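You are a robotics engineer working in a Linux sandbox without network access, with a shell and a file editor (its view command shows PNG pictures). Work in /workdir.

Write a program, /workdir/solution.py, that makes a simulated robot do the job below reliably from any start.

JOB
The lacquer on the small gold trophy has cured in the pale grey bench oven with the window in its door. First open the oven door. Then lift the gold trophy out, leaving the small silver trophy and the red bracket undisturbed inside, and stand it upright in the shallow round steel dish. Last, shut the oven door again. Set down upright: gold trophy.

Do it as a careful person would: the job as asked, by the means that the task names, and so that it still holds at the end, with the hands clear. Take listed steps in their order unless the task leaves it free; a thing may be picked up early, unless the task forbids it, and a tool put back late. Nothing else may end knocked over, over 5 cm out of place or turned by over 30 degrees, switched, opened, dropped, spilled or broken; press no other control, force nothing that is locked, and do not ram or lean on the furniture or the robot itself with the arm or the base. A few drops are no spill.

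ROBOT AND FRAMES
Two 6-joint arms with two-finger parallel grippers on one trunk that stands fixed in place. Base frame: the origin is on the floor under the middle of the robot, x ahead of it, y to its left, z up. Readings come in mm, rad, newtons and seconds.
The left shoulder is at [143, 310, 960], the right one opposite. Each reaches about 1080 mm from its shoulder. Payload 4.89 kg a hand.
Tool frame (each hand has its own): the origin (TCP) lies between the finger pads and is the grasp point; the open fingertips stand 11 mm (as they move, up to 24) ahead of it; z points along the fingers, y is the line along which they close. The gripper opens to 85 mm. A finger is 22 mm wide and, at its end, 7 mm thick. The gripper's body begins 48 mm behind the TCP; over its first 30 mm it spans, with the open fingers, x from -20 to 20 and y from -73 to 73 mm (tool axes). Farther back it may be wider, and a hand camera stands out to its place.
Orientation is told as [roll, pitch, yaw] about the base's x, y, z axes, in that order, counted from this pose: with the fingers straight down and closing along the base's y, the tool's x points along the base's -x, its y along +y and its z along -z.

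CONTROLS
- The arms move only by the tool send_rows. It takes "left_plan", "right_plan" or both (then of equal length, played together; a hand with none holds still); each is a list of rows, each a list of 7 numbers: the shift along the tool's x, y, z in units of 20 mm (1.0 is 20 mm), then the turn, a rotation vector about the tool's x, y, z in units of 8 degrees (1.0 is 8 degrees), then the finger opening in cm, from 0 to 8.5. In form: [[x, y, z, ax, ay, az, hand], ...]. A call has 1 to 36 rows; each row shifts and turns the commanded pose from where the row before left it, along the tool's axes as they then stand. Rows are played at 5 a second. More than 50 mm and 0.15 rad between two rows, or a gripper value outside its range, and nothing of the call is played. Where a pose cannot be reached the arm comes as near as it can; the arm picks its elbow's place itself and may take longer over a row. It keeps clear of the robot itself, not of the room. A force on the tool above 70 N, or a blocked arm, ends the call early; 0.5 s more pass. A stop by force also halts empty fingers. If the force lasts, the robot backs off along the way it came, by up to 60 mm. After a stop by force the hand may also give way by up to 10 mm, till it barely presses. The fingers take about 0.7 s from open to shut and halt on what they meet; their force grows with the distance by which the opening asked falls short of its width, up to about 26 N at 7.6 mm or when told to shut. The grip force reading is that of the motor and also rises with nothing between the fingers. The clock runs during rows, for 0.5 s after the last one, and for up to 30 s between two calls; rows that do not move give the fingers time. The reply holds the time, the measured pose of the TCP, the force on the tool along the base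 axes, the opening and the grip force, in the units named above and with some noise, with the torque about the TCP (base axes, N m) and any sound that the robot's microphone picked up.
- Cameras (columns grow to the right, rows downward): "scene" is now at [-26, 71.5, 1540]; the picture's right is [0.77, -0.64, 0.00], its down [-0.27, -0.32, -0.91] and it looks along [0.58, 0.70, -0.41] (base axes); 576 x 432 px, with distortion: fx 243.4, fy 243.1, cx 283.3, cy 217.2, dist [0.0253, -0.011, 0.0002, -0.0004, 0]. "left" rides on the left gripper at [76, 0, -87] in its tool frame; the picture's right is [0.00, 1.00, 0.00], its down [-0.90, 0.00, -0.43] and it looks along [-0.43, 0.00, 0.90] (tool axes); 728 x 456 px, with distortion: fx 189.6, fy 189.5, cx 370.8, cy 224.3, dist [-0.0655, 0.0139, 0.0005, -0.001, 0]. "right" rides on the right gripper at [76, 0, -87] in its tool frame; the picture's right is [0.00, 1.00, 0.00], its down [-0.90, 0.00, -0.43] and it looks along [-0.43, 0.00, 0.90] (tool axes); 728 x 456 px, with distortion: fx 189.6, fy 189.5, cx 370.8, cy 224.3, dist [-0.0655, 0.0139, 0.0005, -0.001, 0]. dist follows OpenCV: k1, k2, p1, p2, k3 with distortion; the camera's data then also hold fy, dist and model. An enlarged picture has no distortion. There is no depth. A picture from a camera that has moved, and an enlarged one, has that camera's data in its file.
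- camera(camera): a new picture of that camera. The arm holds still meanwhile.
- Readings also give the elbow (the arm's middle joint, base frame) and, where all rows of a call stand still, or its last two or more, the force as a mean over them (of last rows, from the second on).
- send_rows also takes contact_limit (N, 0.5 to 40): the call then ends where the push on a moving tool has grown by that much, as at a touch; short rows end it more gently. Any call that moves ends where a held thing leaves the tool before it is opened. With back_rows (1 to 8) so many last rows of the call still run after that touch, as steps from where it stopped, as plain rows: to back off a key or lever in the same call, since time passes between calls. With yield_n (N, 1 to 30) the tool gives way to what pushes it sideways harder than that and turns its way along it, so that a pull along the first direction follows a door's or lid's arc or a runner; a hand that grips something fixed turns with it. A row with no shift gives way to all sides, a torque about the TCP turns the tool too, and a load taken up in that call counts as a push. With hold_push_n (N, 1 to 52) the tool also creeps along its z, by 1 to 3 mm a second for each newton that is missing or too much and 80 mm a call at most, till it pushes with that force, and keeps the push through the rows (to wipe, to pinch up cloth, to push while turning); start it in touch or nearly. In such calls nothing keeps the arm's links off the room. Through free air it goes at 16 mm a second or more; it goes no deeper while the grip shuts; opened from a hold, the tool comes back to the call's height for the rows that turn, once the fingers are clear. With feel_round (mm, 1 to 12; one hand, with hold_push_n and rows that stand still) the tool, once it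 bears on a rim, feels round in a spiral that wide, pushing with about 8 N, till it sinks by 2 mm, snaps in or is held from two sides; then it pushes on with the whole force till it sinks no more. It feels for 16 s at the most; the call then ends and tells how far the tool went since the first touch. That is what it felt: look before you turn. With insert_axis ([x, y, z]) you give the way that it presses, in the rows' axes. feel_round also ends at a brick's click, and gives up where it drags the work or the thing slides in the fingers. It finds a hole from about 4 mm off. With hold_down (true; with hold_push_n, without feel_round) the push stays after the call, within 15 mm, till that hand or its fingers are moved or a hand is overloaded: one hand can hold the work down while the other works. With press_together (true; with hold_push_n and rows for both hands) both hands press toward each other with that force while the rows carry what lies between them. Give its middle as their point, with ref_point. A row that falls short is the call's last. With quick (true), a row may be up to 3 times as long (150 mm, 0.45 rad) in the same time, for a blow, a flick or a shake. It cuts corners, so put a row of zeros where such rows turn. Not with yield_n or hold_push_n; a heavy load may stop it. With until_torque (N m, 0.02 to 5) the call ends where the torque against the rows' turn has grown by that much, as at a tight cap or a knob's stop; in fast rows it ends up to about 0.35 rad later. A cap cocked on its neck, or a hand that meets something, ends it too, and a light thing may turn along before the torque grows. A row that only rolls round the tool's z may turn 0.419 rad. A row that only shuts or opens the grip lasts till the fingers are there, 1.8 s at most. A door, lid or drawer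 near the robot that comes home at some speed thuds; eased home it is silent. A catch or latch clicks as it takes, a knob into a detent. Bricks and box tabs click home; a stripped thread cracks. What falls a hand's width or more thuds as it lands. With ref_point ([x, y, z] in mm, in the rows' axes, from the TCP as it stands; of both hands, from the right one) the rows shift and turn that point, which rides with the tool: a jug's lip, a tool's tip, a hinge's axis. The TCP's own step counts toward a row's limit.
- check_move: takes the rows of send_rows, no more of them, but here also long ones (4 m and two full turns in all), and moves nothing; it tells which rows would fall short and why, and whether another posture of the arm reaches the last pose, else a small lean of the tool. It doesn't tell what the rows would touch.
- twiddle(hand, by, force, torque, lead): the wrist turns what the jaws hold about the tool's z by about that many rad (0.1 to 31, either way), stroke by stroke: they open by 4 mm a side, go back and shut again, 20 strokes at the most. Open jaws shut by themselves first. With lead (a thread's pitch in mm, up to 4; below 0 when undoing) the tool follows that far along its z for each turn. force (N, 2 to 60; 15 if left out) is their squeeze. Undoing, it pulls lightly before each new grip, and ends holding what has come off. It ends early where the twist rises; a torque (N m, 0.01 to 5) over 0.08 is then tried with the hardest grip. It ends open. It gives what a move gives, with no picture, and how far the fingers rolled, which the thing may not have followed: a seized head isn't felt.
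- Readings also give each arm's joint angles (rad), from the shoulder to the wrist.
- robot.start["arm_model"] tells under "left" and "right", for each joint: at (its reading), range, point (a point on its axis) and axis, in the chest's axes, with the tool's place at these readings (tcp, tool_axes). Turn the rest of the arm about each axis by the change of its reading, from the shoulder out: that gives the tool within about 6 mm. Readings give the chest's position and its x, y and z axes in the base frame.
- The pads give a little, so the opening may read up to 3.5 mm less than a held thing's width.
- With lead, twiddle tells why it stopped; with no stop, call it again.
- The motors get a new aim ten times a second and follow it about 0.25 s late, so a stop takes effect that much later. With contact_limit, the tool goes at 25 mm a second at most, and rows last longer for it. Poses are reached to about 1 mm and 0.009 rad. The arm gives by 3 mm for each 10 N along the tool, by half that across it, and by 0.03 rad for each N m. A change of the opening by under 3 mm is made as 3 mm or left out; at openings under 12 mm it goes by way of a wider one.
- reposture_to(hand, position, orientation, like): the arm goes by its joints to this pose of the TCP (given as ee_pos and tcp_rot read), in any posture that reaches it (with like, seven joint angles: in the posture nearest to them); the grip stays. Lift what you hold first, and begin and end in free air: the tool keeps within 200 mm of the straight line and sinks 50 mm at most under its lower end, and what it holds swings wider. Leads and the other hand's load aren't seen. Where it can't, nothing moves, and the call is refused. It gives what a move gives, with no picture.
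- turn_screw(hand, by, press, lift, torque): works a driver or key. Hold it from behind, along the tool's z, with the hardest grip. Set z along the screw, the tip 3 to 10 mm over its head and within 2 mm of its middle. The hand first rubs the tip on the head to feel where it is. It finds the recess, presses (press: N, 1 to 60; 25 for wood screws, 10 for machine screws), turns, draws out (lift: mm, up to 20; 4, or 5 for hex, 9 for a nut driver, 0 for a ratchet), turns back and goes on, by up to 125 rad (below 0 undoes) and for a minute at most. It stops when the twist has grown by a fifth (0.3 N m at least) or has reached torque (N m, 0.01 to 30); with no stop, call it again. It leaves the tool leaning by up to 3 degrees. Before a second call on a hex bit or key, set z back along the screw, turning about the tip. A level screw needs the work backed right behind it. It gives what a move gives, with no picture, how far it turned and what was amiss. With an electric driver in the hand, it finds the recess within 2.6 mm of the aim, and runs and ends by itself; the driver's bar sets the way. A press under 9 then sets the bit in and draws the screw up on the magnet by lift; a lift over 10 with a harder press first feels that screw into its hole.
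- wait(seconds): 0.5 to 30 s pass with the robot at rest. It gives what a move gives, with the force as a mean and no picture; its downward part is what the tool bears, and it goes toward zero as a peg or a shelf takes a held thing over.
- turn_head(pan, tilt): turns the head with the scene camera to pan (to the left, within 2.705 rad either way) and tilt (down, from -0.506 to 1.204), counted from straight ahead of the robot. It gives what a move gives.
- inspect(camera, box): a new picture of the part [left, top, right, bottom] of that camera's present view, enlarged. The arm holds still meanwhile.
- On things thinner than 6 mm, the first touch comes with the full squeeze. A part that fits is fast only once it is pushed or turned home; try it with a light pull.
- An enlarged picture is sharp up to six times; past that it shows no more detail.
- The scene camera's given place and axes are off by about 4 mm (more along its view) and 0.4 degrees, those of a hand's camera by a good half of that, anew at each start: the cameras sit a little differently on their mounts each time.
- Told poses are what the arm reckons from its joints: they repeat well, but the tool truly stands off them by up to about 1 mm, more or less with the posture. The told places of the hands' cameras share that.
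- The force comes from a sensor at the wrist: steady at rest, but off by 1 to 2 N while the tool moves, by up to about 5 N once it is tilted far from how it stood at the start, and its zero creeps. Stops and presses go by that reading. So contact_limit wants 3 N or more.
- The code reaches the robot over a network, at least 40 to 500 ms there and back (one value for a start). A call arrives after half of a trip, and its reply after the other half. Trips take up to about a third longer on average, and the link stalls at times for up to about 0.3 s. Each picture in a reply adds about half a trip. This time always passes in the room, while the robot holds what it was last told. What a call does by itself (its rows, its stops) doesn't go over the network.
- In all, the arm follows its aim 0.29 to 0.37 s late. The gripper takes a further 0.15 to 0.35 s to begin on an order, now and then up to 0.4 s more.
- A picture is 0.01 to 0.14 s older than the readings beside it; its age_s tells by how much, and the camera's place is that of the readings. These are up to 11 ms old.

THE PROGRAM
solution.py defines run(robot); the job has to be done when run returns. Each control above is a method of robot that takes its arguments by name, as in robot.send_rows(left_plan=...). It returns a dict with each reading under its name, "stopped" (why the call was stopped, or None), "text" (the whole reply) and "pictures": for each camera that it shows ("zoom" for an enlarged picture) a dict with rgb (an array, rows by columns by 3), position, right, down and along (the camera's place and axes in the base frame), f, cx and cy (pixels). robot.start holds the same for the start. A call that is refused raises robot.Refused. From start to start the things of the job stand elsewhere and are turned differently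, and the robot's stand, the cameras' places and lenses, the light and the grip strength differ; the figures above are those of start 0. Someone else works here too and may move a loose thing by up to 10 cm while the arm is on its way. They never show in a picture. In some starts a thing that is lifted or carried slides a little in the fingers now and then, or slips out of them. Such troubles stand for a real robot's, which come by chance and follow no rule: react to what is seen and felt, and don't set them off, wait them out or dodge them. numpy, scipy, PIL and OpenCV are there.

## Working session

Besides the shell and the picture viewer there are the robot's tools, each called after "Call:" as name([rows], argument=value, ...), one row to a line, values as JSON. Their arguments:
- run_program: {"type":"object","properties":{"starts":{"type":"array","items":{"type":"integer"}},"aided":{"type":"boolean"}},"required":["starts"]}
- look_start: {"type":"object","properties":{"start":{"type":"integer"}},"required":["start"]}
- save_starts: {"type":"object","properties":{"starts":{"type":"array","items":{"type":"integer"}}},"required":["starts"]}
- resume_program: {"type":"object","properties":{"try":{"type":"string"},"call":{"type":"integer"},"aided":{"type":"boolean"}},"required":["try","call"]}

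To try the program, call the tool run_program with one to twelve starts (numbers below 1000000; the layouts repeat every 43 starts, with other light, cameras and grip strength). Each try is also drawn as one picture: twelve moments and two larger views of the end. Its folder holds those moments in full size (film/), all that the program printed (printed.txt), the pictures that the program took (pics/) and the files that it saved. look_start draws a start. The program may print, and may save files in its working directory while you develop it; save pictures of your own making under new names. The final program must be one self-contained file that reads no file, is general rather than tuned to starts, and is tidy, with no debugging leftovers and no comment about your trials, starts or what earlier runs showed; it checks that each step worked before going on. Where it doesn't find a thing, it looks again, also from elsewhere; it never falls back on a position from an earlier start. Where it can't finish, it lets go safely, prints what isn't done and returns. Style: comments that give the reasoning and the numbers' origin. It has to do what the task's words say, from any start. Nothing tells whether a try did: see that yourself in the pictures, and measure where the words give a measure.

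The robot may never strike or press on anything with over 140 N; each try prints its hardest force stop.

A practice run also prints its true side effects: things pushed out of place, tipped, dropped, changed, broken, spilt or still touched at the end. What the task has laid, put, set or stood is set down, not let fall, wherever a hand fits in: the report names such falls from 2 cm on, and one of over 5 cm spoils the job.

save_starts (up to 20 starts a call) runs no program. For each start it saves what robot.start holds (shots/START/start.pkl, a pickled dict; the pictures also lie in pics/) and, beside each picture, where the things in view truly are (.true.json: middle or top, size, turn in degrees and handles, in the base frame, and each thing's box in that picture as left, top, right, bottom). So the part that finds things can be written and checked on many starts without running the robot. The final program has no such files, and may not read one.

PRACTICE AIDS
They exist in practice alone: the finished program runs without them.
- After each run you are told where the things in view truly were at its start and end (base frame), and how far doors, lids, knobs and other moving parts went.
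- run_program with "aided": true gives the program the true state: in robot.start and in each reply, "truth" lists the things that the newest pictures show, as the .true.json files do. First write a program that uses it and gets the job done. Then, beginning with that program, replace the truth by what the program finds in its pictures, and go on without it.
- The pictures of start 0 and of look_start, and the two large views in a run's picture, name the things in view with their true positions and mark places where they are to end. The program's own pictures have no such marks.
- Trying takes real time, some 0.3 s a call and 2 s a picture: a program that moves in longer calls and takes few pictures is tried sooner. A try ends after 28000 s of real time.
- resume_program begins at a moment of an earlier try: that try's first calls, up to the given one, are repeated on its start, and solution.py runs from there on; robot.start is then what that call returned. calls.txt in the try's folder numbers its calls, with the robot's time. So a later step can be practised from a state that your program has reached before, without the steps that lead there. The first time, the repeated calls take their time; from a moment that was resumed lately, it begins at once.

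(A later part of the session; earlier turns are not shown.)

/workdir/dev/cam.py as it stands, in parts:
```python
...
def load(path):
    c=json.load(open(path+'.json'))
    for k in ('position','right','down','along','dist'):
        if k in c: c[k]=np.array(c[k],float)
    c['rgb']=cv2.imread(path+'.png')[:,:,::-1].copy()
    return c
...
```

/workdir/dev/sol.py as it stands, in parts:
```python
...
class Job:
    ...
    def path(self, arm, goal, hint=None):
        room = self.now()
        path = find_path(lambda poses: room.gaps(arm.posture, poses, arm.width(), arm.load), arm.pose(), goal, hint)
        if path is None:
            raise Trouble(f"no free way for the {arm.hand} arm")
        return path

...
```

```bash
cd /workdir; cat dev/src/6_job.py; cat dev/build.py dev/aided.py dev/logged.py
```

```text
# ---------------------------------------------------------------------------
# The job
# ---------------------------------------------------------------------------

WIDE_OPEN = DOOR_STOP - np.radians(1)
OVEN_FRONT = box_corners((-10, -530, -10), (30, 20, 350))
OVEN_INSIDE = box_corners((45, -335, 85), (280, -25, 215))
DISH_GROUND = box_corners((-200, -950, 0), (220, -250, 40))

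# Places for a hand's camera in the oven's frame, each with a roll.  Two views
# rolled against each other show how the camera truly sits on the hand.
EYES_SHUT = [((-330, -60, 330), 1.3), ((-300, -260, 300), -1.3)]
EYES_OPEN = {"left": [((-200, -170, 240), 1.3), ((-230, -60, 290), -1.3)],
             "right": [((-200, -330, 280), 1.3), ((-230, -210, 300), -1.3)]}

# way_in: from the arm's home to the grasp.  foot: where the trophy is stood.
Plan = namedtuple("Plan", "grasp foot way_in way_out")


def load_of(room, grasp):
    """The held trophy as balls in the tool's frame."""
    pose = grasp_poses(room, grasp, np.zeros(3))
    centres = (room.to_base(np.zeros(3)) + TROPHY_BALLS[:, :3] - pose[:3]) @ tool_axes(grasp.posture, pose)
    return np.c_[centres, TROPHY_BALLS[:, 3]]


def lookout(room, posture, eye, target, roll, opening, load=None):
    """A roomy pose that has the hand's camera near eye with target in its view, or None."""
    def poses(changes):
        eyes = room.to_base(eye + changes[:, :3])
        ahead = room.to_base(target) - eyes
        angles = np.c_[np.arctan2(ahead[:, 1], ahead[:, 0]), np.arctan2(-ahead[:, 2], np.hypot(*ahead.T[:2])),
                       np.full(len(eyes), roll)] + changes[:, 3:]
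        return np.c_[eyes - tool_axes(posture, np.c_[eyes, angles]) @ CAMERA_PLACE, angles]

    def merit(changes):
        return np.minimum(room.clearance(posture, poses(changes), opening, load), 35) - 0.1 * lengths(changes)

    freedom = np.array([120, 120, 70, 0.35, 0.35, 0.6])
    pose = poses(evolve(merit, -freedom, freedom, 300, 6)[0][None])
    return pose[0] if room.clearance(posture, pose, opening, load)[0] > 15 else None


def set_down_pose(room, grasp, foot):
    """The pose with the most room in which this hold stands the trophy at foot, and that room."""
    poses = grasp_poses(room, grasp, foot, yaw=np.arange(-1.5, 1.5, 0.03))
    rooms = replace(room, gold=None).clearance(grasp.posture, poses, max(grasp.opening, 52))
    best = np.argmax(np.minimum(rooms, 30) - 2 * np.abs(poses[:, 3] - room.yaw))
    return poses[best], rooms[best]


def resting_places(room, grasp):
    """Places on the shelf that this hold can reach and from which another grasp leads to the dish."""
    emptied = replace(room, gold=None)
    feet = np.array([(x, y, SHELF) for x in range(60, 230, 20) for y in range(-290, -60, 20)], float)
    free = emptied.distance(room.to_base(feet[:, None] + [[0, 0, 60], [0, 0, 90]])).min(1)
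    ease = np.minimum(free, 60) - 0.25 * feet[:, 0]  # near the front and clear of everything
    found = []
    for foot in feet[[k for k in np.argsort(-ease) if free[k] > 36]]:
        if any(np.linalg.norm(foot - other) < 35 for _, other in found):
            continue
        room_there = set_down_pose(room, grasp, foot)[1]
        if room_there > 4:
            there = replace(room, gold=foot)
            merit = max(best_grasp(there, posture, room.dish)[1] for posture in POSTURES if not posture.back)
            found.append((merit + comfort(room_there), foot))
            if found[-1][0] > -6 or len(found) == 8:
                break
    return [foot for merit, foot in sorted(found, key=lambda pair: -pair[0]) if merit > -14]


def grasp_options(room):
    """Ways to move the trophy, best first: a grasp and where to stand it."""
    def search(posture, target):
        found = best_grasp(room, posture, target)
        if -30 < found[1] < -4:  # near the limit it pays to search longer
            found = max([found] + [best_grasp(room, posture, target) for _ in range(3)], key=lambda pair: pair[1])
        return found

    options = [(*search(posture, room.dish), True) for posture in POSTURES if not posture.back]
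    if max(merit for _, merit, _ in options) < -5:
        # Taking it twice is slower and gives more chances to go wrong, so it must gain something.
        for posture in POSTURES:
            grasp, merit = search(posture, None)
            options.append((grasp, merit - 3 - 0.7 * posture.back, False))
    for grasp, merit, direct in sorted(options, key=lambda option: -option[1]):
        pose = grasp_poses(room, grasp, room.gold)
        if room.clearance(grasp.posture, pose[None], grasp.opening)[0] > 1.5:
            for foot in [room.dish] if direct else resting_places(room, grasp)[:2]:
                if set_down_pose(room, grasp, foot)[1] > 3:
                    yield grasp, foot


def carry_path(room, grasp, start, foot, hint=None):
    """From the trophy's place, held, to just above foot; or None."""
    load = load_of(room, grasp)

    def gaps(poses):
        return replace(room, gold=None).gaps(grasp.posture, poses, GRIP_WIDTH, load)

    def raised(pose):
        offsets, _ = evolve(lambda d: np.minimum(gaps(pose + d).min(1), 9) - 0.1 * lengths(d),
                            [-5, -5, 4, -0.02, -0.02, -0.02], [5, 5, 12, 0.02, 0.02, 0.02], 100, 4)
        return pose + offsets

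    end = set_down_pose(room, grasp, foot)[0]
    above = raised(end) if foot[2] == SHELF else end + [0, 0, DISH_HEIGHT + 15, 0, 0, 0]
    path = find_path(gaps, raised(start), above, hint)
    return None if path is None else np.r_[straight(start, path[0], 3)[:-1], path]


def plan_fetch(room):
    for grasp, foot in grasp_options(room):
        posture, pose = grasp.posture, grasp_poses(room, grasp, room.gold)
        way_in = find_path(lambda poses: room.gaps(posture, poses, grasp.opening), home_pose(posture), pose)
        way_out = None if way_in is None else carry_path(room, grasp, pose, foot)
        if way_out is not None:
            return Plan(grasp, foot, way_in, way_out)
    raise Trouble("no hand can reach the gold trophy without disturbing something")


class Job:
    def __init__(self, robot):
        self.body = Body(robot)
        self.arms = self.body.arms
        self.room = None

    # -- moving --------------------------------------------------------------

    def now(self, **changes):
        """The room with the arms as they stand."""
        return replace(self.room, parked={hand: arm.joints() for hand, arm in self.arms.items()}, **changes)

    def at_home(self, **changes):
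        """The room as it will be when each arm in turn finds the other parked."""
        parked = {hand: home_joints(arm.posture._replace(back=False)) for hand, arm in self.arms.items()}
        return replace(self.room, parked=parked, **changes)

    def path(self, arm, goal, hint=None):
        room = self.now()
        path = find_path(lambda poses: room.gaps(arm.posture, poses, arm.width(), arm.load), arm.pose(), goal, hint)
        if path is None:
            raise Trouble(f"no free way for the {arm.hand} arm")
        return path

    def drive(self, arm, path):
        """Follow a path; where there is little room, stop at the first touch."""
        narrow = self.now().clearance(arm.posture, path[1:], arm.width(), arm.load) < 7
        narrow = np.convolve(narrow, np.ones(5))[2:-2] > 0
        for part in np.split(np.arange(len(narrow)), np.flatnonzero(np.diff(narrow)) + 1):
            if not arm.follow(path[1:][part], **({"contact_limit": 9} if narrow[part[0]] else {})):
                return False
        return True

    def go(self, arm, goal, hint=None):
        for _ in range(3):
            if lengths(goal - arm.pose()) < 1 or self.drive(arm, self.path(arm, goal, hint)):
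                return
            hint = None
        raise Trouble(f"the {arm.hand} arm was stopped again and again")

    def park(self, arm):
        """Bring an arm home, leaning forward, where it is out of the other's way."""
        self.go(arm, home_pose(arm.posture))
        if arm.posture.back:
            arm.change_posture(Posture(arm.hand, False, False))
        if arm.adrift:
            arm.reposture(home_joints(arm.posture))

    def take(self, posture):
        """The arm for this posture, ready in it, with the other arm parked."""
        self.park(self.arms[OTHER[posture.hand]])
        arm = self.arms[posture.hand]
        if arm.posture != posture:
            self.go(arm, home_pose(arm.posture))
            arm.change_posture(posture)
        return arm

    def raise_arms(self):
        """From the start pose straight up and in, then tip the hands toward the bench."""
        for arm in self.arms.values():
            home = home_pose(arm.posture)
            start = np.r_[arm.position, 0, np.pi / 2, 0]
            above = np.r_[home[:3] + (-50, 0, 10), start[3:]]
            if not arm.follow(np.r_[straight(start, above, 30)[1:], straight(above, home, 30)[1:]]):
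                raise Trouble(f"the {arm.hand} arm could not be raised")
            arm.reposture(home_joints(arm.posture))

    # -- looking -------------------------------------------------------------

    def look(self, camera, points, tag=""):
        box = self.body.camera(camera).box_round(self.room.to_base(points))
        return self.body.call("inspect", camera=camera, box=box)["pictures"]["zoom"]

    def move_eye(self, hand, eye, target, roll):
        """Bring a hand's camera near eye.  False if there is no room for that."""
        arm = self.take(self.arms[hand].posture._replace(back=False))
        pose = lookout(self.now(), arm.posture, np.array(eye), np.array(target), roll, arm.width(), arm.load)
        if pose is not None:
            self.go(arm, pose)
        return pose is not None

    def study_oven(self):
        self.look("scene", OVEN_FRONT, "shut")
        hand = swings(self.at_home(), WIDE_OPEN)[0].posture.hand
        for eye, roll in EYES_SHUT:
            if self.move_eye(hand, eye, (20, -255, 170), roll):
                self.look(hand, OVEN_FRONT, "shut")

    def survey(self):
        for hand in SIDE:
            for eye, roll in EYES_OPEN[hand]:
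                if self.move_eye(hand, eye, (120, -200, 160), roll):
                    self.look(hand, OVEN_FRONT, "front")
                    self.look(hand, OVEN_INSIDE, "inside")
        self.park(self.arms["right"])
        self.look("scene", OVEN_FRONT, "front")
        self.look("scene", DISH_GROUND, "ground")
        self.update()

    # -- the door ------------------------------------------------------------

    def swing_door(self, goal):
        """Take the handle, swing the door as far toward goal as one hand can, and let go."""
        options = swings(self.at_home(), goal)
        if not options:
            raise Trouble("the door's handle is out of reach")
        swing = options[0]
        arm = self.take(swing.posture)
        arm.grip(HANDLE_OPENING)
        self.go(arm, swing.poses[0])
        arm.grip(0)
        poses = swing.poses
        for _ in range(3):
            poses[1:-1, 3] = (poses[:-2, 3] + 2 * poses[1:-1, 3] + poses[2:, 3]) / 4
        path = respace(poses, np.interp(swing.angles, [0.03, 0.15], [2.5, 20]))
        arm.follow(path[1:])
        self.room.door = swing.angles[-1]
        arm.grip(HANDLE_OPENING)
        return arm

    # -- the trophy ----------------------------------------------------------

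    def reach_in(self, arm, plan):
        """Go to the grasp in stages, looking again before each.  False if something has moved."""
        path = plan.way_in
        for distance in (230, 120, 55, 0):
            path = self.path(arm, grasp_poses(self.room, plan.grasp, self.room.gold), path)
            stop = max(np.flatnonzero(np.linalg.norm(path[:, :3] - path[-1, :3], axis=1) >= distance), default=0)
            if stop and not self.drive(arm, path[:stop + 1]):
                return False
            path = path[stop:]
            if distance:
                before = self.room.gold
                self.look(arm.hand, before + box_corners((-70, -70, -10), (70, 70, 125)), "near")
                self.update()
                if np.linalg.norm(self.room.gold - before) > 5:
                    return False
        return True

    def fetch_once(self):
        plan = plan_fetch(self.at_home())
        grasp, foot = plan.grasp, plan.foot
        arm = self.take(grasp.posture)
        arm.grip(grasp.opening)
        if not self.reach_in(arm, plan):
            self.park(arm)
            return False
        arm.grip(0)
        if not 28 < arm.width() < 50:
            arm.grip(grasp.opening)
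            self.park(arm)
            return False
        self.look(arm.hand, self.room.gold + box_corners((-45, -45, -15), (45, 45, 125)), "gripped")
        way_out = carry_path(self.now(), grasp, arm.pose(), foot, plan.way_out[3:])
        arm.load, self.room.gold = load_of(self.room, grasp), None
        if not self.drive(arm, way_out):
            self.look("scene", OVEN_FRONT, "lost")
            self.look(arm.hand, OVEN_FRONT, "lost")
            raise Trouble("carry stopped")
        around = foot + box_corners((-75, -75, -10), (75, 75, 170))
        self.look(arm.hand, around, "held")
        self.look("scene", around, "held")
        direct = foot[2] < SHELF / 2
        self.update(held=True)
        foot = self.room.dish if direct else foot
        end = set_down_pose(self.now(), grasp, foot)[0]
        near = end + [0, 0, 4, 0, 0, 0]
        if direct:
            self.go(arm, end + [0, 0, DISH_HEIGHT + 15, 0, 0, 0])
        arm.follow(straight(arm.pose(), near, 8)[1:], contact_limit=3)
        arm.follow(straight(near, end - [0, 0, 8, 0, 0, 0], 1)[1:], contact_limit=3)
        arm.grip(max(grasp.opening, 52))
        arm.load, self.room.gold = None, np.array(foot)
        path = self.path(arm, home_pose(arm.posture))
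        stop = np.flatnonzero(np.linalg.norm(path[:, :3] - path[0, :3], axis=1) < 120)[-1]
        self.drive(arm, path[:stop + 1])
        self.look(arm.hand, around, "stood")
        self.go(arm, home_pose(arm.posture), path[stop:])
        self.look("scene", around, "stood")
        return direct

    def run(self):
        self.raise_arms()
        self.find_oven()
        self.study_oven()
        self.swing_door(WIDE_OPEN)
        try:
            self.survey()
            for _ in range(4):
                if self.fetch_once():
                    break
                self.update()
        except Trouble as trouble:
            print("NOT DONE:", trouble)
        self.park(self.swing_door(0.0))
        self.look("scene", OVEN_FRONT, "end")


def run(robot):
    Job(robot).run()
import glob,sys
src=''.join(open(f).read() for f in sorted(glob.glob('/workdir/dev/src/*.py')))
open('/workdir/dev/sol.py','w').write(src)
if len(sys.argv)>1:
    extra=''.join(open('/workdir/dev/'+f).read() for f in sys.argv[1:] if f!='final')
    open('/workdir/solution.py','w').write(src+extra)
def find_oven(self):
    _truth(self.body.robot.start)
    self.body.call('camera',camera='scene')
    door=_TRUTH['curing oven door']
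    piv=np.array(door['pivot'],float); dd=np.array(door['handles'][0])-piv
    ang=np.arctan2(dd[1],dd[0])-np.arctan2(-330,-36); ang=np.radians(round(np.degrees(ang)/15)*15)
    self.room=Room(piv,ang)
def update(self,held=False):
    r=self.room; T=_TRUTH
    foot=lambda t: r.to_oven([*t['centre'][:2],t['foot_top_z'][0]])
    r.silver=foot(T['silver'])
    if not held: r.gold=foot(T['gold'])
    r.dish=foot(T['steel parts dish'])+[0,0,DISH_FLOOR]
    if 'powdered bracket' in T: r.bracket=np.r_[foot(T['powdered bracket'])[:2],np.radians(T['powdered bracket']['yaw'])-r.yaw]
    log('update',foot(T['gold']),T['gold']['tilt'],r.silver,r.bracket,r.dish)
Job.find_oven,Job.update=find_oven,update


# ---- development only: logging
import time as _time, json as _json, pickle as _pickle
np.set_printoptions(precision=1,suppress=True,linewidth=170)
_LOG=open('log.txt','w')
def log(*a): print(*a,file=_LOG,flush=True)
def _nm(p): return p.hand[0].upper()+' B'[p.back]+'uo'[p.over]
def _gs(g): return '%s y%3.0f p%3.0f r%4.0f h%3.0f s%2.0f w%2.0f'%(_nm(g.posture),*np.degrees(g[1:4]),*g[4:7])
_N=[0]; _TRUTH={}; _META=[]
_call=Body.call
def _truth(r):
    tr=[t for t in r.get('truth',[]) if t['name']=='trophy']
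    for t in r.get('truth',[]):
        if t['name']!='trophy': _TRUTH[t['name']]=t
    if len(tr)==2: _TRUTH['gold'],_TRUTH['silver']=tr
    elif len(tr)==1 and 'silver' in _TRUTH:
        _TRUTH['silver' if np.linalg.norm(np.subtract(tr[0]['centre'],_TRUTH['silver']['centre']))<20 else 'gold']=tr[0]
def call(self,control,**a):
    r=_call(self,control,**a); _N[0]+=1; _truth(r)
    ex=[l for l in r['text'].split('\n') if not l.startswith(('left_','right_','chest','head','clock','stopped','stops so')) and 'joints allow' not in l]
    h='left' if 'left_plan' in a or a.get('hand')=='left' else 'right'
    if control in('send_rows','reposture_to'):
        log('  #%d %.0fs %s %s n%d %s'%(_N[0],r['clock'],h[0],control[:4],len(a.get(h+'_plan',[])),'cl' if 'contact_limit' in a else ''),np.array(r[h+'_ee_pos']),'F',r[h+'_force'],'w',r[h+'_gripper_width'],('STOP '+r['stopped'][:150]) if r['stopped'] else '',' | '.join(ex)[:220])
    return r
Body.call=call
_look=Job.look
def look(self,camera,points,tag=''):
    r=_look(self,camera,points,tag)
    _META.append(dict(n=_N[0],camera=camera,tag=tag,door=self.room.door,joints={h:a.joints() for h,a in self.arms.items()},width={h:a.width() for h,a in self.arms.items()},tool={h:a.measured() for h,a in self.arms.items()},truth=dict(_TRUTH),origin=self.room.origin,yaw=self.room.yaw))
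    _pickle.dump(_META,open('meta.pkl','wb')); log('  #%d look'%_N[0],camera,tag)
    return r
Job.look=look
_fp=find_path
def find_path(gaps,start,goal,*a,**k):
    t=_time.process_time(); p=_fp(gaps,start,goal,*a,**k); e=gaps(np.array([start,goal]))
    log(' path ends',e.min(1),e.argmin(1),None if p is None else 'n%d room %.1f'%(len(p),gaps(respace(p,3.)).min()),'%.1fs'%(_time.process_time()-t)); return p
_opts=grasp_options
def grasp_options(*a):
    for p in _opts(*a):
        log('PLAN',_gs(p[0]),*p[1:]); yield p
```

```bash
cd /workdir; ls runs | tail -30; ls runs/029*/ | head; d=$(ls -d runs/028* | head -1); echo $d; ls $d $d/pics; cat dev/mont.py; python3 -c "
import pickle,glob
d=sorted(glob.glob('runs/028*'))[0]
m=pickle.load(open(d+'/meta.pkl','rb'))
for x in m: print(x['n'],x['camera'],x['tag'],x['door'])
import pprint; pprint.pprint(m[5]['truth'])
"
```

```text
022_start12
023_start3
024_start1
024_start22
025_start1
025_start22
026_start19
026_start22
027_start49
027_start63
028_start43
028_start46
028_start47
028_start51
028_start53
028_start55
028_start58
028_start59
029_start44
029_start48
029_start50
029_start52
029_start54
029_start56
029_start57
029_start60
029_start61
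029_start66
029_start70
029_start74
runs/029_start44/:
calls.txt
film
film.png
log.txt
meta.pkl
pics
printed.txt
solution.py

runs/028_start43
runs/028_start43:
calls.txt
film
film.png
log.txt
meta.pkl
pics
printed.txt
solution.py

runs/028_start43/pics:
000_left.json
000_left.png
000_right.json
000_right.png
000_scene.json
000_scene.png
007_scene.json
007_scene.png
008_zoom.json
008_zoom.png
010_zoom.json
010_zoom.png
013_zoom.json
013_zoom.png
import sys,cv2,numpy as np
def mont(files,cols,out='dev/v.png',cell=(728,456),label=True):
    ims=[]
    for f in files:
        im=cv2.imread(f) if isinstance(f,str) else f
        s=min(cell[0]/im.shape[1],cell[1]/im.shape[0])
        im=cv2.resize(im,None,fx=s,fy=s,interpolation=cv2.INTER_AREA if s<1 else cv2.INTER_CUBIC)
        o=np.zeros((cell[1],cell[0],3),np.uint8);o[:im.shape[0],:im.shape[1]]=im[:cell[1],:cell[0]]
        if label and isinstance(f,str): cv2.putText(o,f.replace('runs/','').replace('pics/','').replace('.png',''),(3,14),0,0.45,(0,0,255),1)
        ims.append(o)
    while len(ims)%cols: ims.append(np.zeros_like(ims[0]))
    cv2.imwrite(out,np.vstack([np.hstack(ims[i:i+cols]) for i in range(0,len(ims),cols)]))
if __name__=='__main__':
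    w=int(sys.argv[2]); mont(sys.argv[3:],int(sys.argv[1]),cell=(w,int(w*456/728)))
6 scene shut 0.0
8 left shut 0.0
10 left shut 0.0Traceback (most recent call last):
  File "<string>", line 6, in <module>
    import pprint; pprint.pprint(m[5]['truth'])
                                 ~^^^
IndexError: list index out of range
```

```bash
cd /workdir; python3 -c "
import pickle,glob
d='runs/029_start44'
m=pickle.load(open(d+'/meta.pkl','rb'))
for x in m: print(x['n'],x['camera'],x['tag'],x['door'])
import pprint; pprint.pprint(m[5]['truth'],width=200,compact=True)
"; ls runs/029_start44/pics/*.png | wc -l; python3 dev/mont.py 3 620 $(ls runs/029_start44/pics/*zoom.png | head -12)
```

```text
6 scene shut 0.0
8 left shut 0.0
10 left shut 0.0
19 left front 1.9024088846738192
20 left inside 1.9024088846738192
22 left front 1.9024088846738192
23 left inside 1.9024088846738192
26 right front 1.9024088846738192
27 right inside 1.9024088846738192
29 right front 1.9024088846738192
30 right inside 1.9024088846738192
32 scene front 1.9024088846738192
33 scene ground 1.9024088846738192
36 right near 1.9024088846738192
38 right near 1.9024088846738192
40 right near 1.9024088846738192
43 right gripped 1.9024088846738192
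46 right held 1.9024088846738192
47 scene held 1.9024088846738192
52 right stood 1.9024088846738192
54 scene stood 1.9024088846738192
63 scene end 0.0
{'curing oven door': {'axis': [0.0, 0.0, -1.0],
                      'centre': [629.0, 257.0, 1074.0],
                      'handles': [[503.0, 351.0, 1080.0]],
                      'moves': 'turns',
                      'name': 'curing oven door',
                      'now': 108.9,
                      'pivot': [803.0, 210.0, 900.0],
                      'shut_open': [0.0, 110.0]},
 'curing oven fan': {'axis': [1.0, 0.0, 0.0], 'centre': [1148.0, 30.0, 1120.0], 'moves': 'turns', 'name': 'curing oven fan', 'now': 0.0, 'pivot': [1150.0, 30.0, 1120.0], 'shut_open': [0.0, 360.0]},
 'curing oven heat dial': {'axis': [1.0, 0.0, 0.0],
                           'centre': [818.0, -225.0, 1100.0],
                           'handles': [[811.0, -225.0, 1100.0]],
                           'moves': 'turns',
                           'name': 'curing oven heat dial',
                           'now': 0.0,
                           'pivot': [830.0, -225.0, 1100.0],
                           'shut_open': [0.0, 90.0]},
 'curing oven start button': {'axis': [1.0, 0.0, 0.0],
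                              'centre': [821.0, -200.0, 960.0],
                              'handles': [[815.0, -200.0, 960.0]],
                              'moves': 'slides',
                              'name': 'curing oven start button',
                              'now': -0.0,
                              'shut_open': [0.0, 5.0]},
 'curing oven stop button': {'axis': [1.0, 0.0, 0.0],
                             'centre': [821.0, -250.0, 960.0],
                             'handles': [[815.0, -250.0, 960.0]],
                             'moves': 'slides',
                             'name': 'curing oven stop button',
                             'now': -0.0,
                             'shut_open': [0.0, 5.0]},
 'gold': {'centre': [884.0, -20.0, 1048.0], 'foot_top_z': [996.0, 1100.0], 'name': 'trophy', 'size': [43.0, 43.0, 104.0], 'tilt': 0, 'yaw': -155.0},
 'powdered bracket': {'centre': [999.0, 130.0, 1018.0], 'foot_top_z': [996.0, 1041.0], 'name': 'powdered bracket', 'size': [80.0, 40.0, 45.0], 'tilt': 0, 'yaw': -60.0},
 'silver': {'centre': [1021.0, -70.0, 1048.0], 'foot_top_z': [996.0, 1100.0], 'name': 'trophy', 'size': [43.0, 43.0, 104.0], 'tilt': 0, 'yaw': 153.0},
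 'steel parts dish': {'centre': [823.0, -395.0, 913.0], 'foot_top_z': [900.0, 927.0], 'name': 'steel parts dish', 'size': [124.0, 121.0, 27.0], 'tilt': 0, 'yaw': 85.0},
 'tarnished bolt': {'centre': [810.0, 449.0, 910.0], 'foot_top_z': [895.0, 925.0], 'name': 'tarnished bolt', 'size': [50.0, 21.0, 24.0], 'tilt': 7, 'yaw': -90.0}}
26
```

View /workdir/dev/v.png

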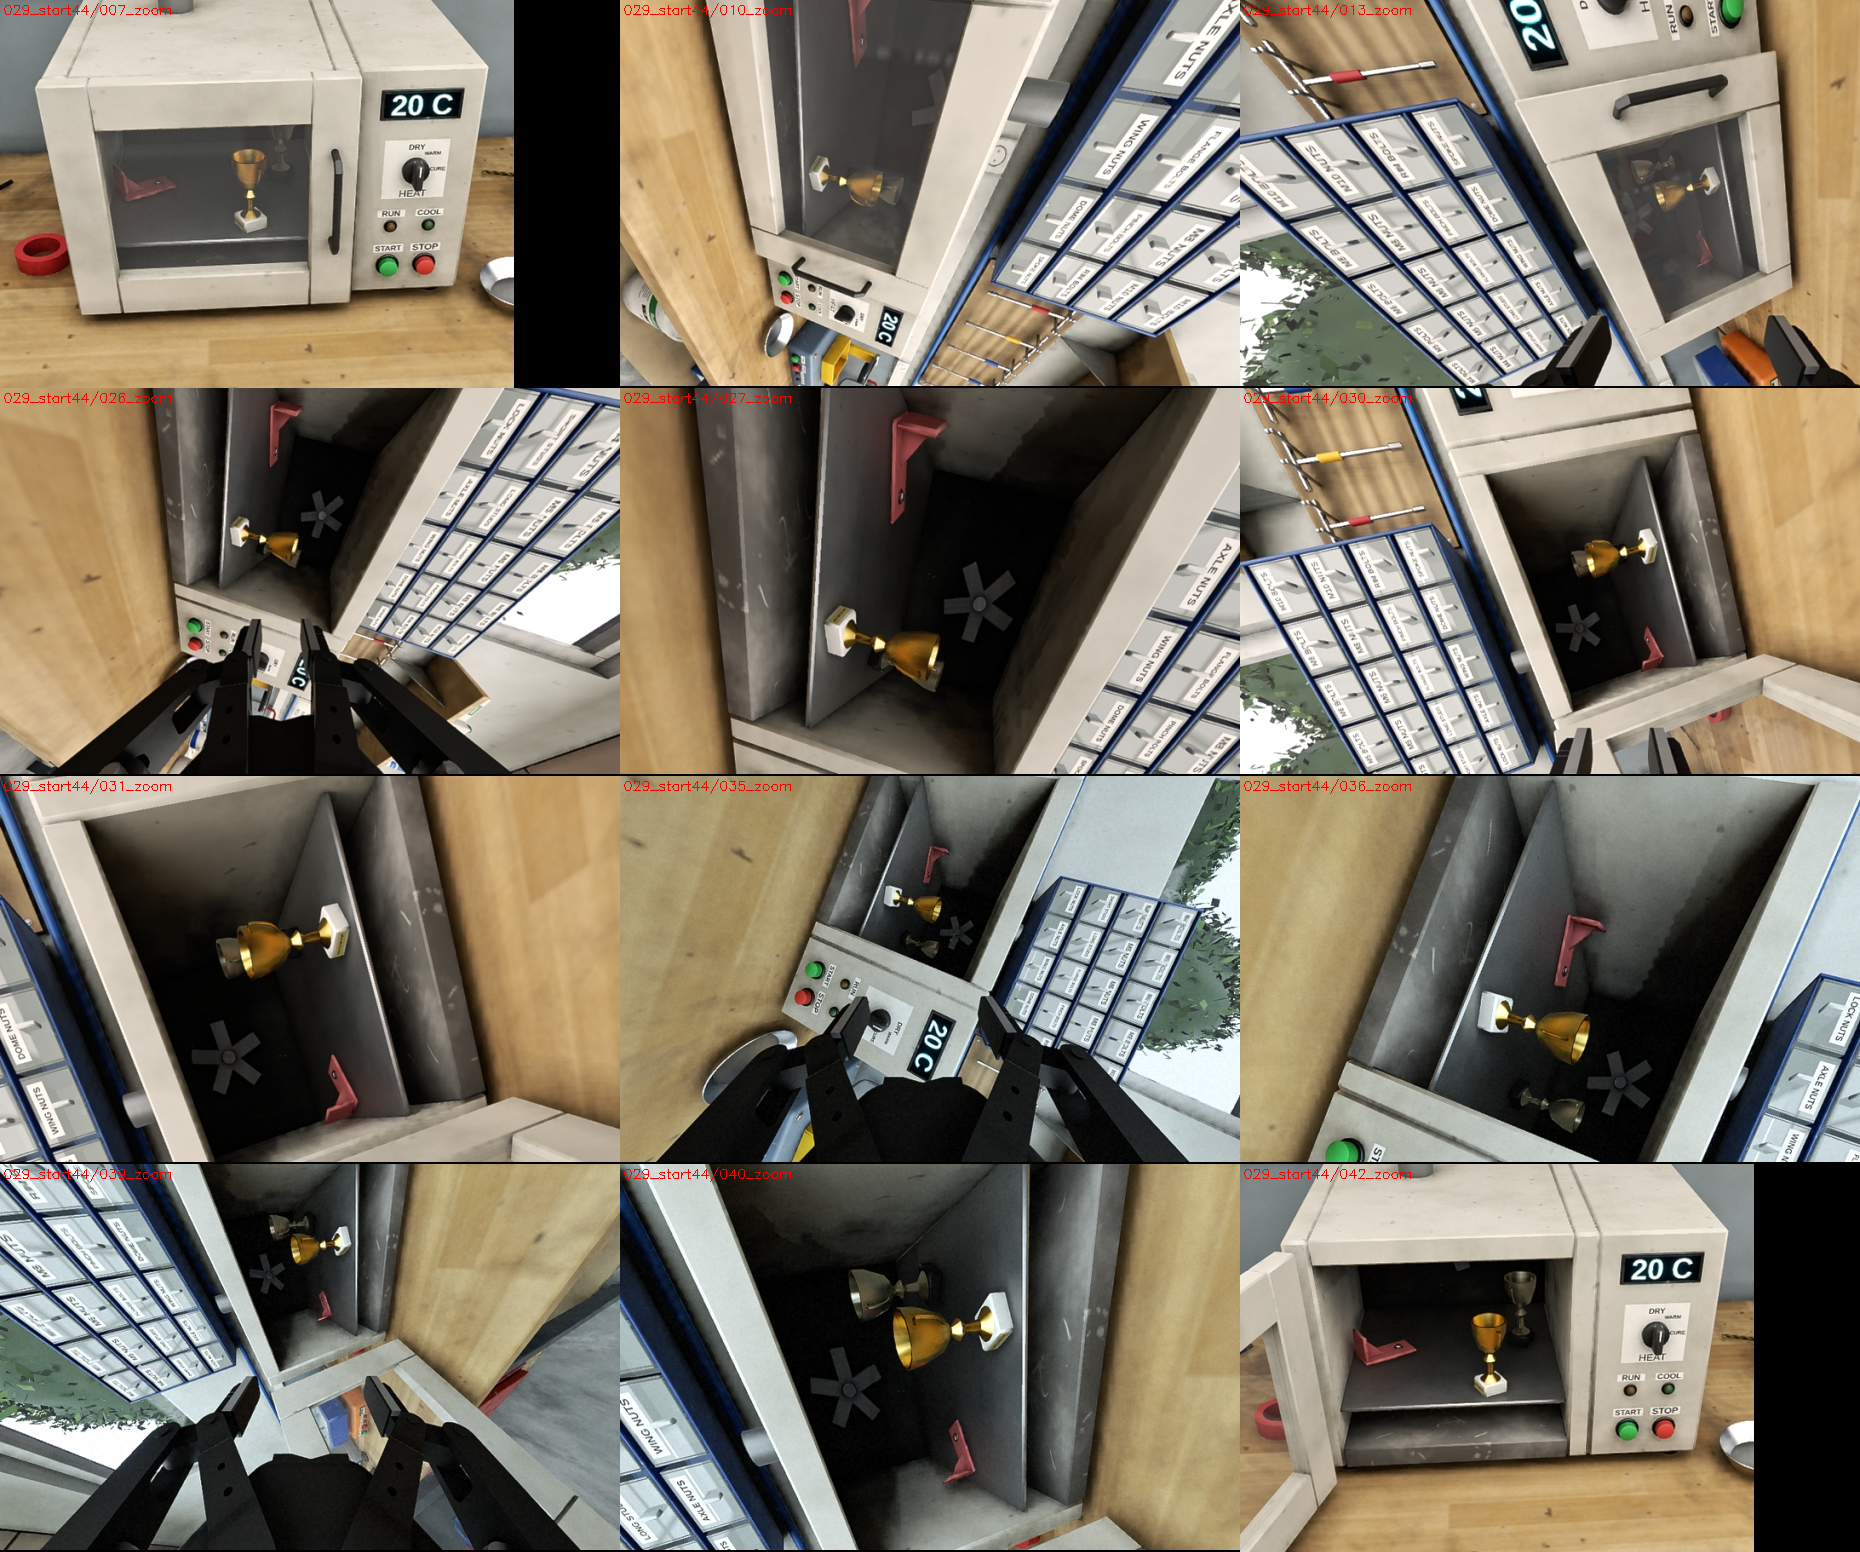

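```bash
cd /workdir; python3 dev/mont.py 3 620 $(ls runs/029_start44/pics/*zoom.png | tail -10) $(ls runs/029_start48/pics/*zoom.png | tail -2)
```

```text
(no output)
```

View /workdir/dev/v.png

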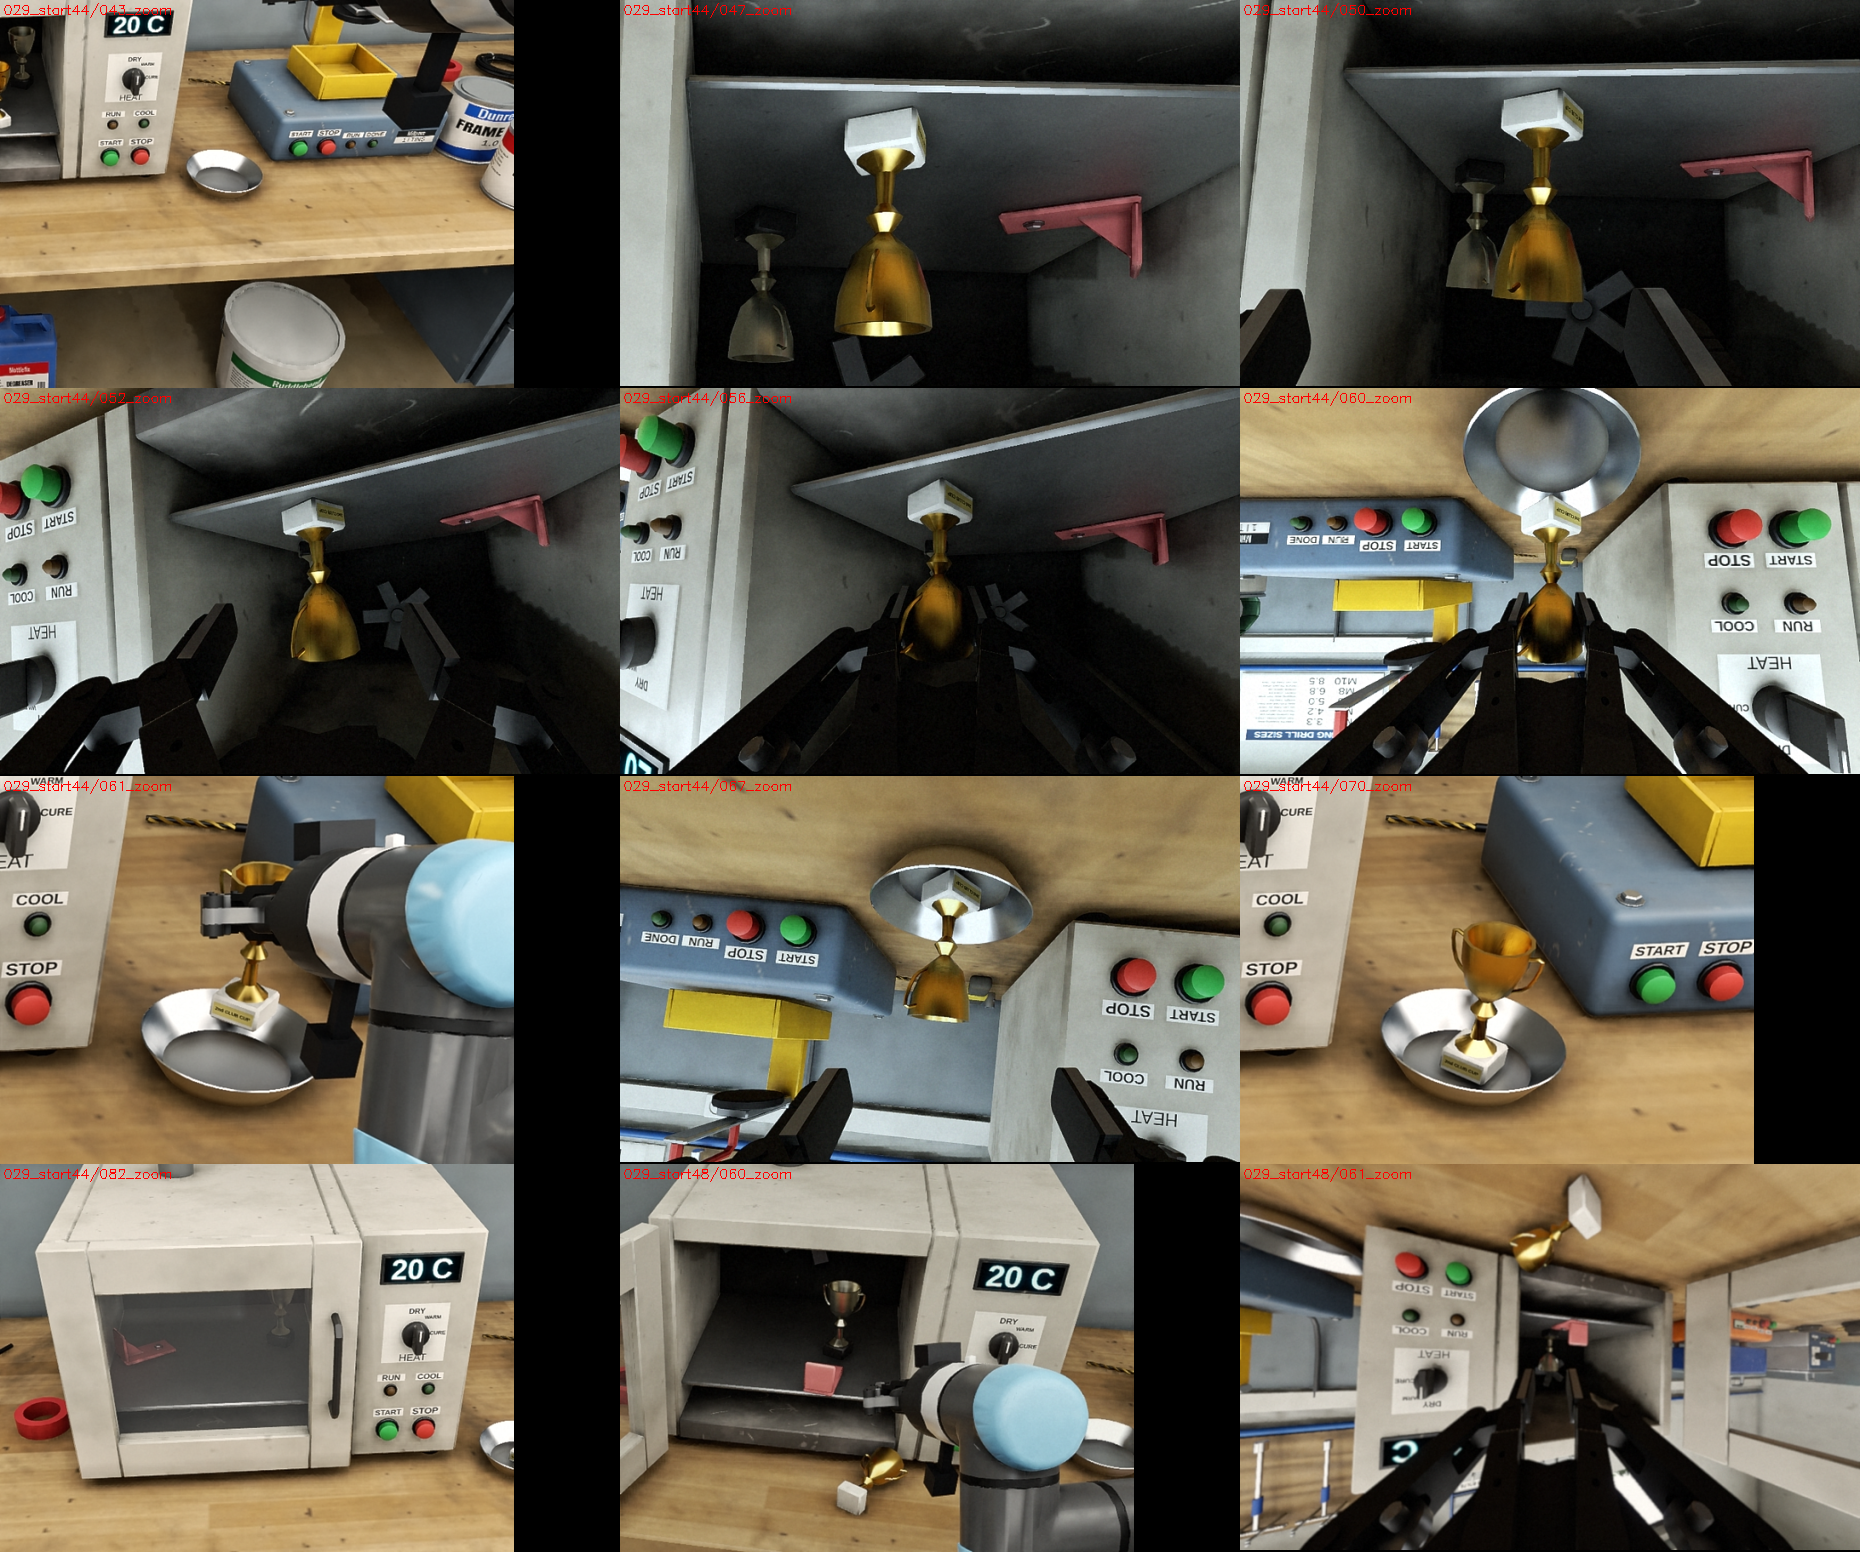

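```bash
cd /workdir; cat runs/029_start44/pics/007_zoom.json; echo; cat runs/029_start44/pics/000_scene.json; echo; cat runs/029_start44/pics/047_zoom.json; cat dev/off.py; cat runs/029_start44/calls.txt | head -20; ls shots/1 shots/1/pics
```

```text
{"position": [2.8, -7.0, 1523.1], "right": [-0.0787, -0.9969, 0.0], "down": [-0.5721, 0.0452, -0.8189], "along": [0.8164, -0.0645, -0.5739], "f": 843.7, "cx": 321.5, "cy": 317.0, "age_s": 0.044}
{"position": [2.8, -7.0, 1523.1], "right": [-0.0787, -0.9969, 0.0], "down": [-0.5721, 0.0452, -0.8189], "along": [0.8164, -0.0645, -0.5739], "f": 280.2, "cx": 283.3, "cy": 217.2, "fy": 279.9, "dist": [0.0253, -0.011, 0.0002, -0.0004, 0], "model": "radial", "age_s": 0.027}
{"position": [563.6, -99.4, 1155.7], "right": [0.0341, 0.9986, -0.0413], "down": [0.0745, 0.0387, 0.9964], "along": [0.9966, -0.0371, -0.0732], "f": 763.7, "cx": 83.7, "cy": 454.4, "age_s": 0.029}import sys,json,time,os; sys.path.insert(0,'/workdir/dev')
os.environ['OMP_NUM_THREADS']=os.environ['OPENBLAS_NUM_THREADS']='1'
from sol import *
np.set_printoptions(precision=2,suppress=True,linewidth=170)
LL=json.load(open('/workdir/dev/layouts.json'))
def room_of(k,door=109):
    L=LL[str(k)]; b=L['bracket']
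    return Room(np.array(L['piv']),np.radians(L['ang']),np.radians(door),np.r_[L['gold'][:2],SHELF],np.r_[L['silver'][:2],SHELF],None if b is None else np.r_[b[:2],np.radians(b[2])],np.r_[L['dish'][:2],DISH_FLOOR])
def nm(p): return p.hand[0].upper()+' B'[p.back]+'uo'[p.over]
def gs(g): return '%s y%3.0f p%3.0f r%4.0f h%3.0f s%2.0f w%2.0f'%(nm(g.posture),*np.degrees(g[1:4]),*g[4:])
1 3.7 s send_rows
2 4.6 s reposture_to
3 8.4 s send_rows
4 9.3 s reposture_to
5 9.4 s camera
6 9.5 s inspect
7 14.7 s send_rows
8 14.8 s inspect
9 21.7 s send_rows
10 21.8 s inspect
11 25.4 s send_rows
12 33.8 s send_rows
13 35.5 s send_rows
14 43.6 s send_rows
15 46.3 s send_rows
16 48.7 s send_rows
17 60.5 s send_rows
18 62.6 s send_rows
19 62.7 s inspect
20 62.9 s inspect
shots/1:
pics
start.pkl

shots/1/pics:
000_left.json
000_left.png
000_left.true.json
000_right.json
000_right.png
000_right.true.json
000_scene.json
000_scene.png
000_scene.true.json
```

```bash
cd /workdir; cat > dev/data.py <<'EOF'
import sys,json,glob,pickle,os; sys.path.insert(0,'/workdir/dev')
os.environ['OMP_NUM_THREADS']=os.environ['OPENBLAS_NUM_THREADS']='1'
import numpy as np, cv2
np.set_printoptions(precision=2,suppress=True,linewidth=190)
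RUNS=sorted(glob.glob('/workdir/runs/02[789]_*'),key=lambda d:int(d.split('start')[1]))
def pic(f):
    p=json.load(open(f[:-4]+'.json')); p['rgb']=cv2.imread(f)[...,::-1].copy(); return p
def looks(d,tags=None):
    M=pickle.load(open(d+'/meta.pkl','rb')); F=sorted(glob.glob(d+'/pics/*_zoom.png'))
    out=[]
    for m,f in zip(M,F):
        if tags is None or m['tag'] in tags:
            m['file']=f; m['pic']=pic(f); out.append(m)
    return out
def rz(a):
    c,s=np.cos(a),np.sin(a); return np.array([[c,-s,0],[s,c,0],[0,0,1.]])
def ortho(m,o,u,v,nu,nv,res=0.5):
    """picture on the plane o+a*u+b*v of the oven frame"""
    p=m['pic']; a,b=np.meshgrid(np.arange(0,nu,res),np.arange(0,nv,res))
    P=m['origin']+(np.array(o)+a[...,None]*np.array(u)+b[...,None]*np.array(v))@rz(m['yaw']).T
    L=(P-p['position'])@np.c_[p['right'],p['down'],p['along']]
    px=(p['f']*L[...,:2]/np.maximum(L[...,2:],1)+[p['cx'],p['cy']]).astype(np.float32)
    return cv2.remap(p['rgb'],px[...,0],px[...,1],cv2.INTER_LINEAR)
EOF
cat > dev/g1.py <<'EOF'
from data import *
rows=[]
for tag,cams,x in (('shut',('scene',),0),('shut',('left',),0),('front',('scene',),27),('front',('right','left'),27)):
    ims=[ortho(m,(x,30,360),(0,-1,0),(0,0,-1),570,380,0.6) for d in RUNS for m in looks(d,[tag]) if m['camera'] in cams]
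    S=np.array(ims).astype(np.float32); S[S.sum(-1)==0]=np.nan
    im=np.nan_to_num(np.nanmedian(S,0)).astype(np.uint8)[...,::-1].copy(); del S
    for y in range(0,-540,-50): c=int((30-y)/.6); cv2.line(im,(c,0),(c,12),(0,0,255)); cv2.putText(im,str(y),(c-15,26),0,.4,(0,0,255))
    for z in range(0,360,50): c=int((360-z)/.6); cv2.line(im,(0,c),(12,c),(0,0,255)); cv2.putText(im,str(z),(14,c+4),0,.4,(0,0,255))
    rows.append(im)
cv2.imwrite('/workdir/dev/v.png',np.vstack([np.hstack(rows[:2]),np.hstack(rows[2:])]))
EOF
cd dev; python3 g1.py 2>&1 | tail -3
```

```text
/workdir/dev/g1.py:6: RuntimeWarning: All-NaN slice encountered
  im=np.nan_to_num(np.nanmedian(S,0)).astype(np.uint8)[...,::-1].copy(); del S
```

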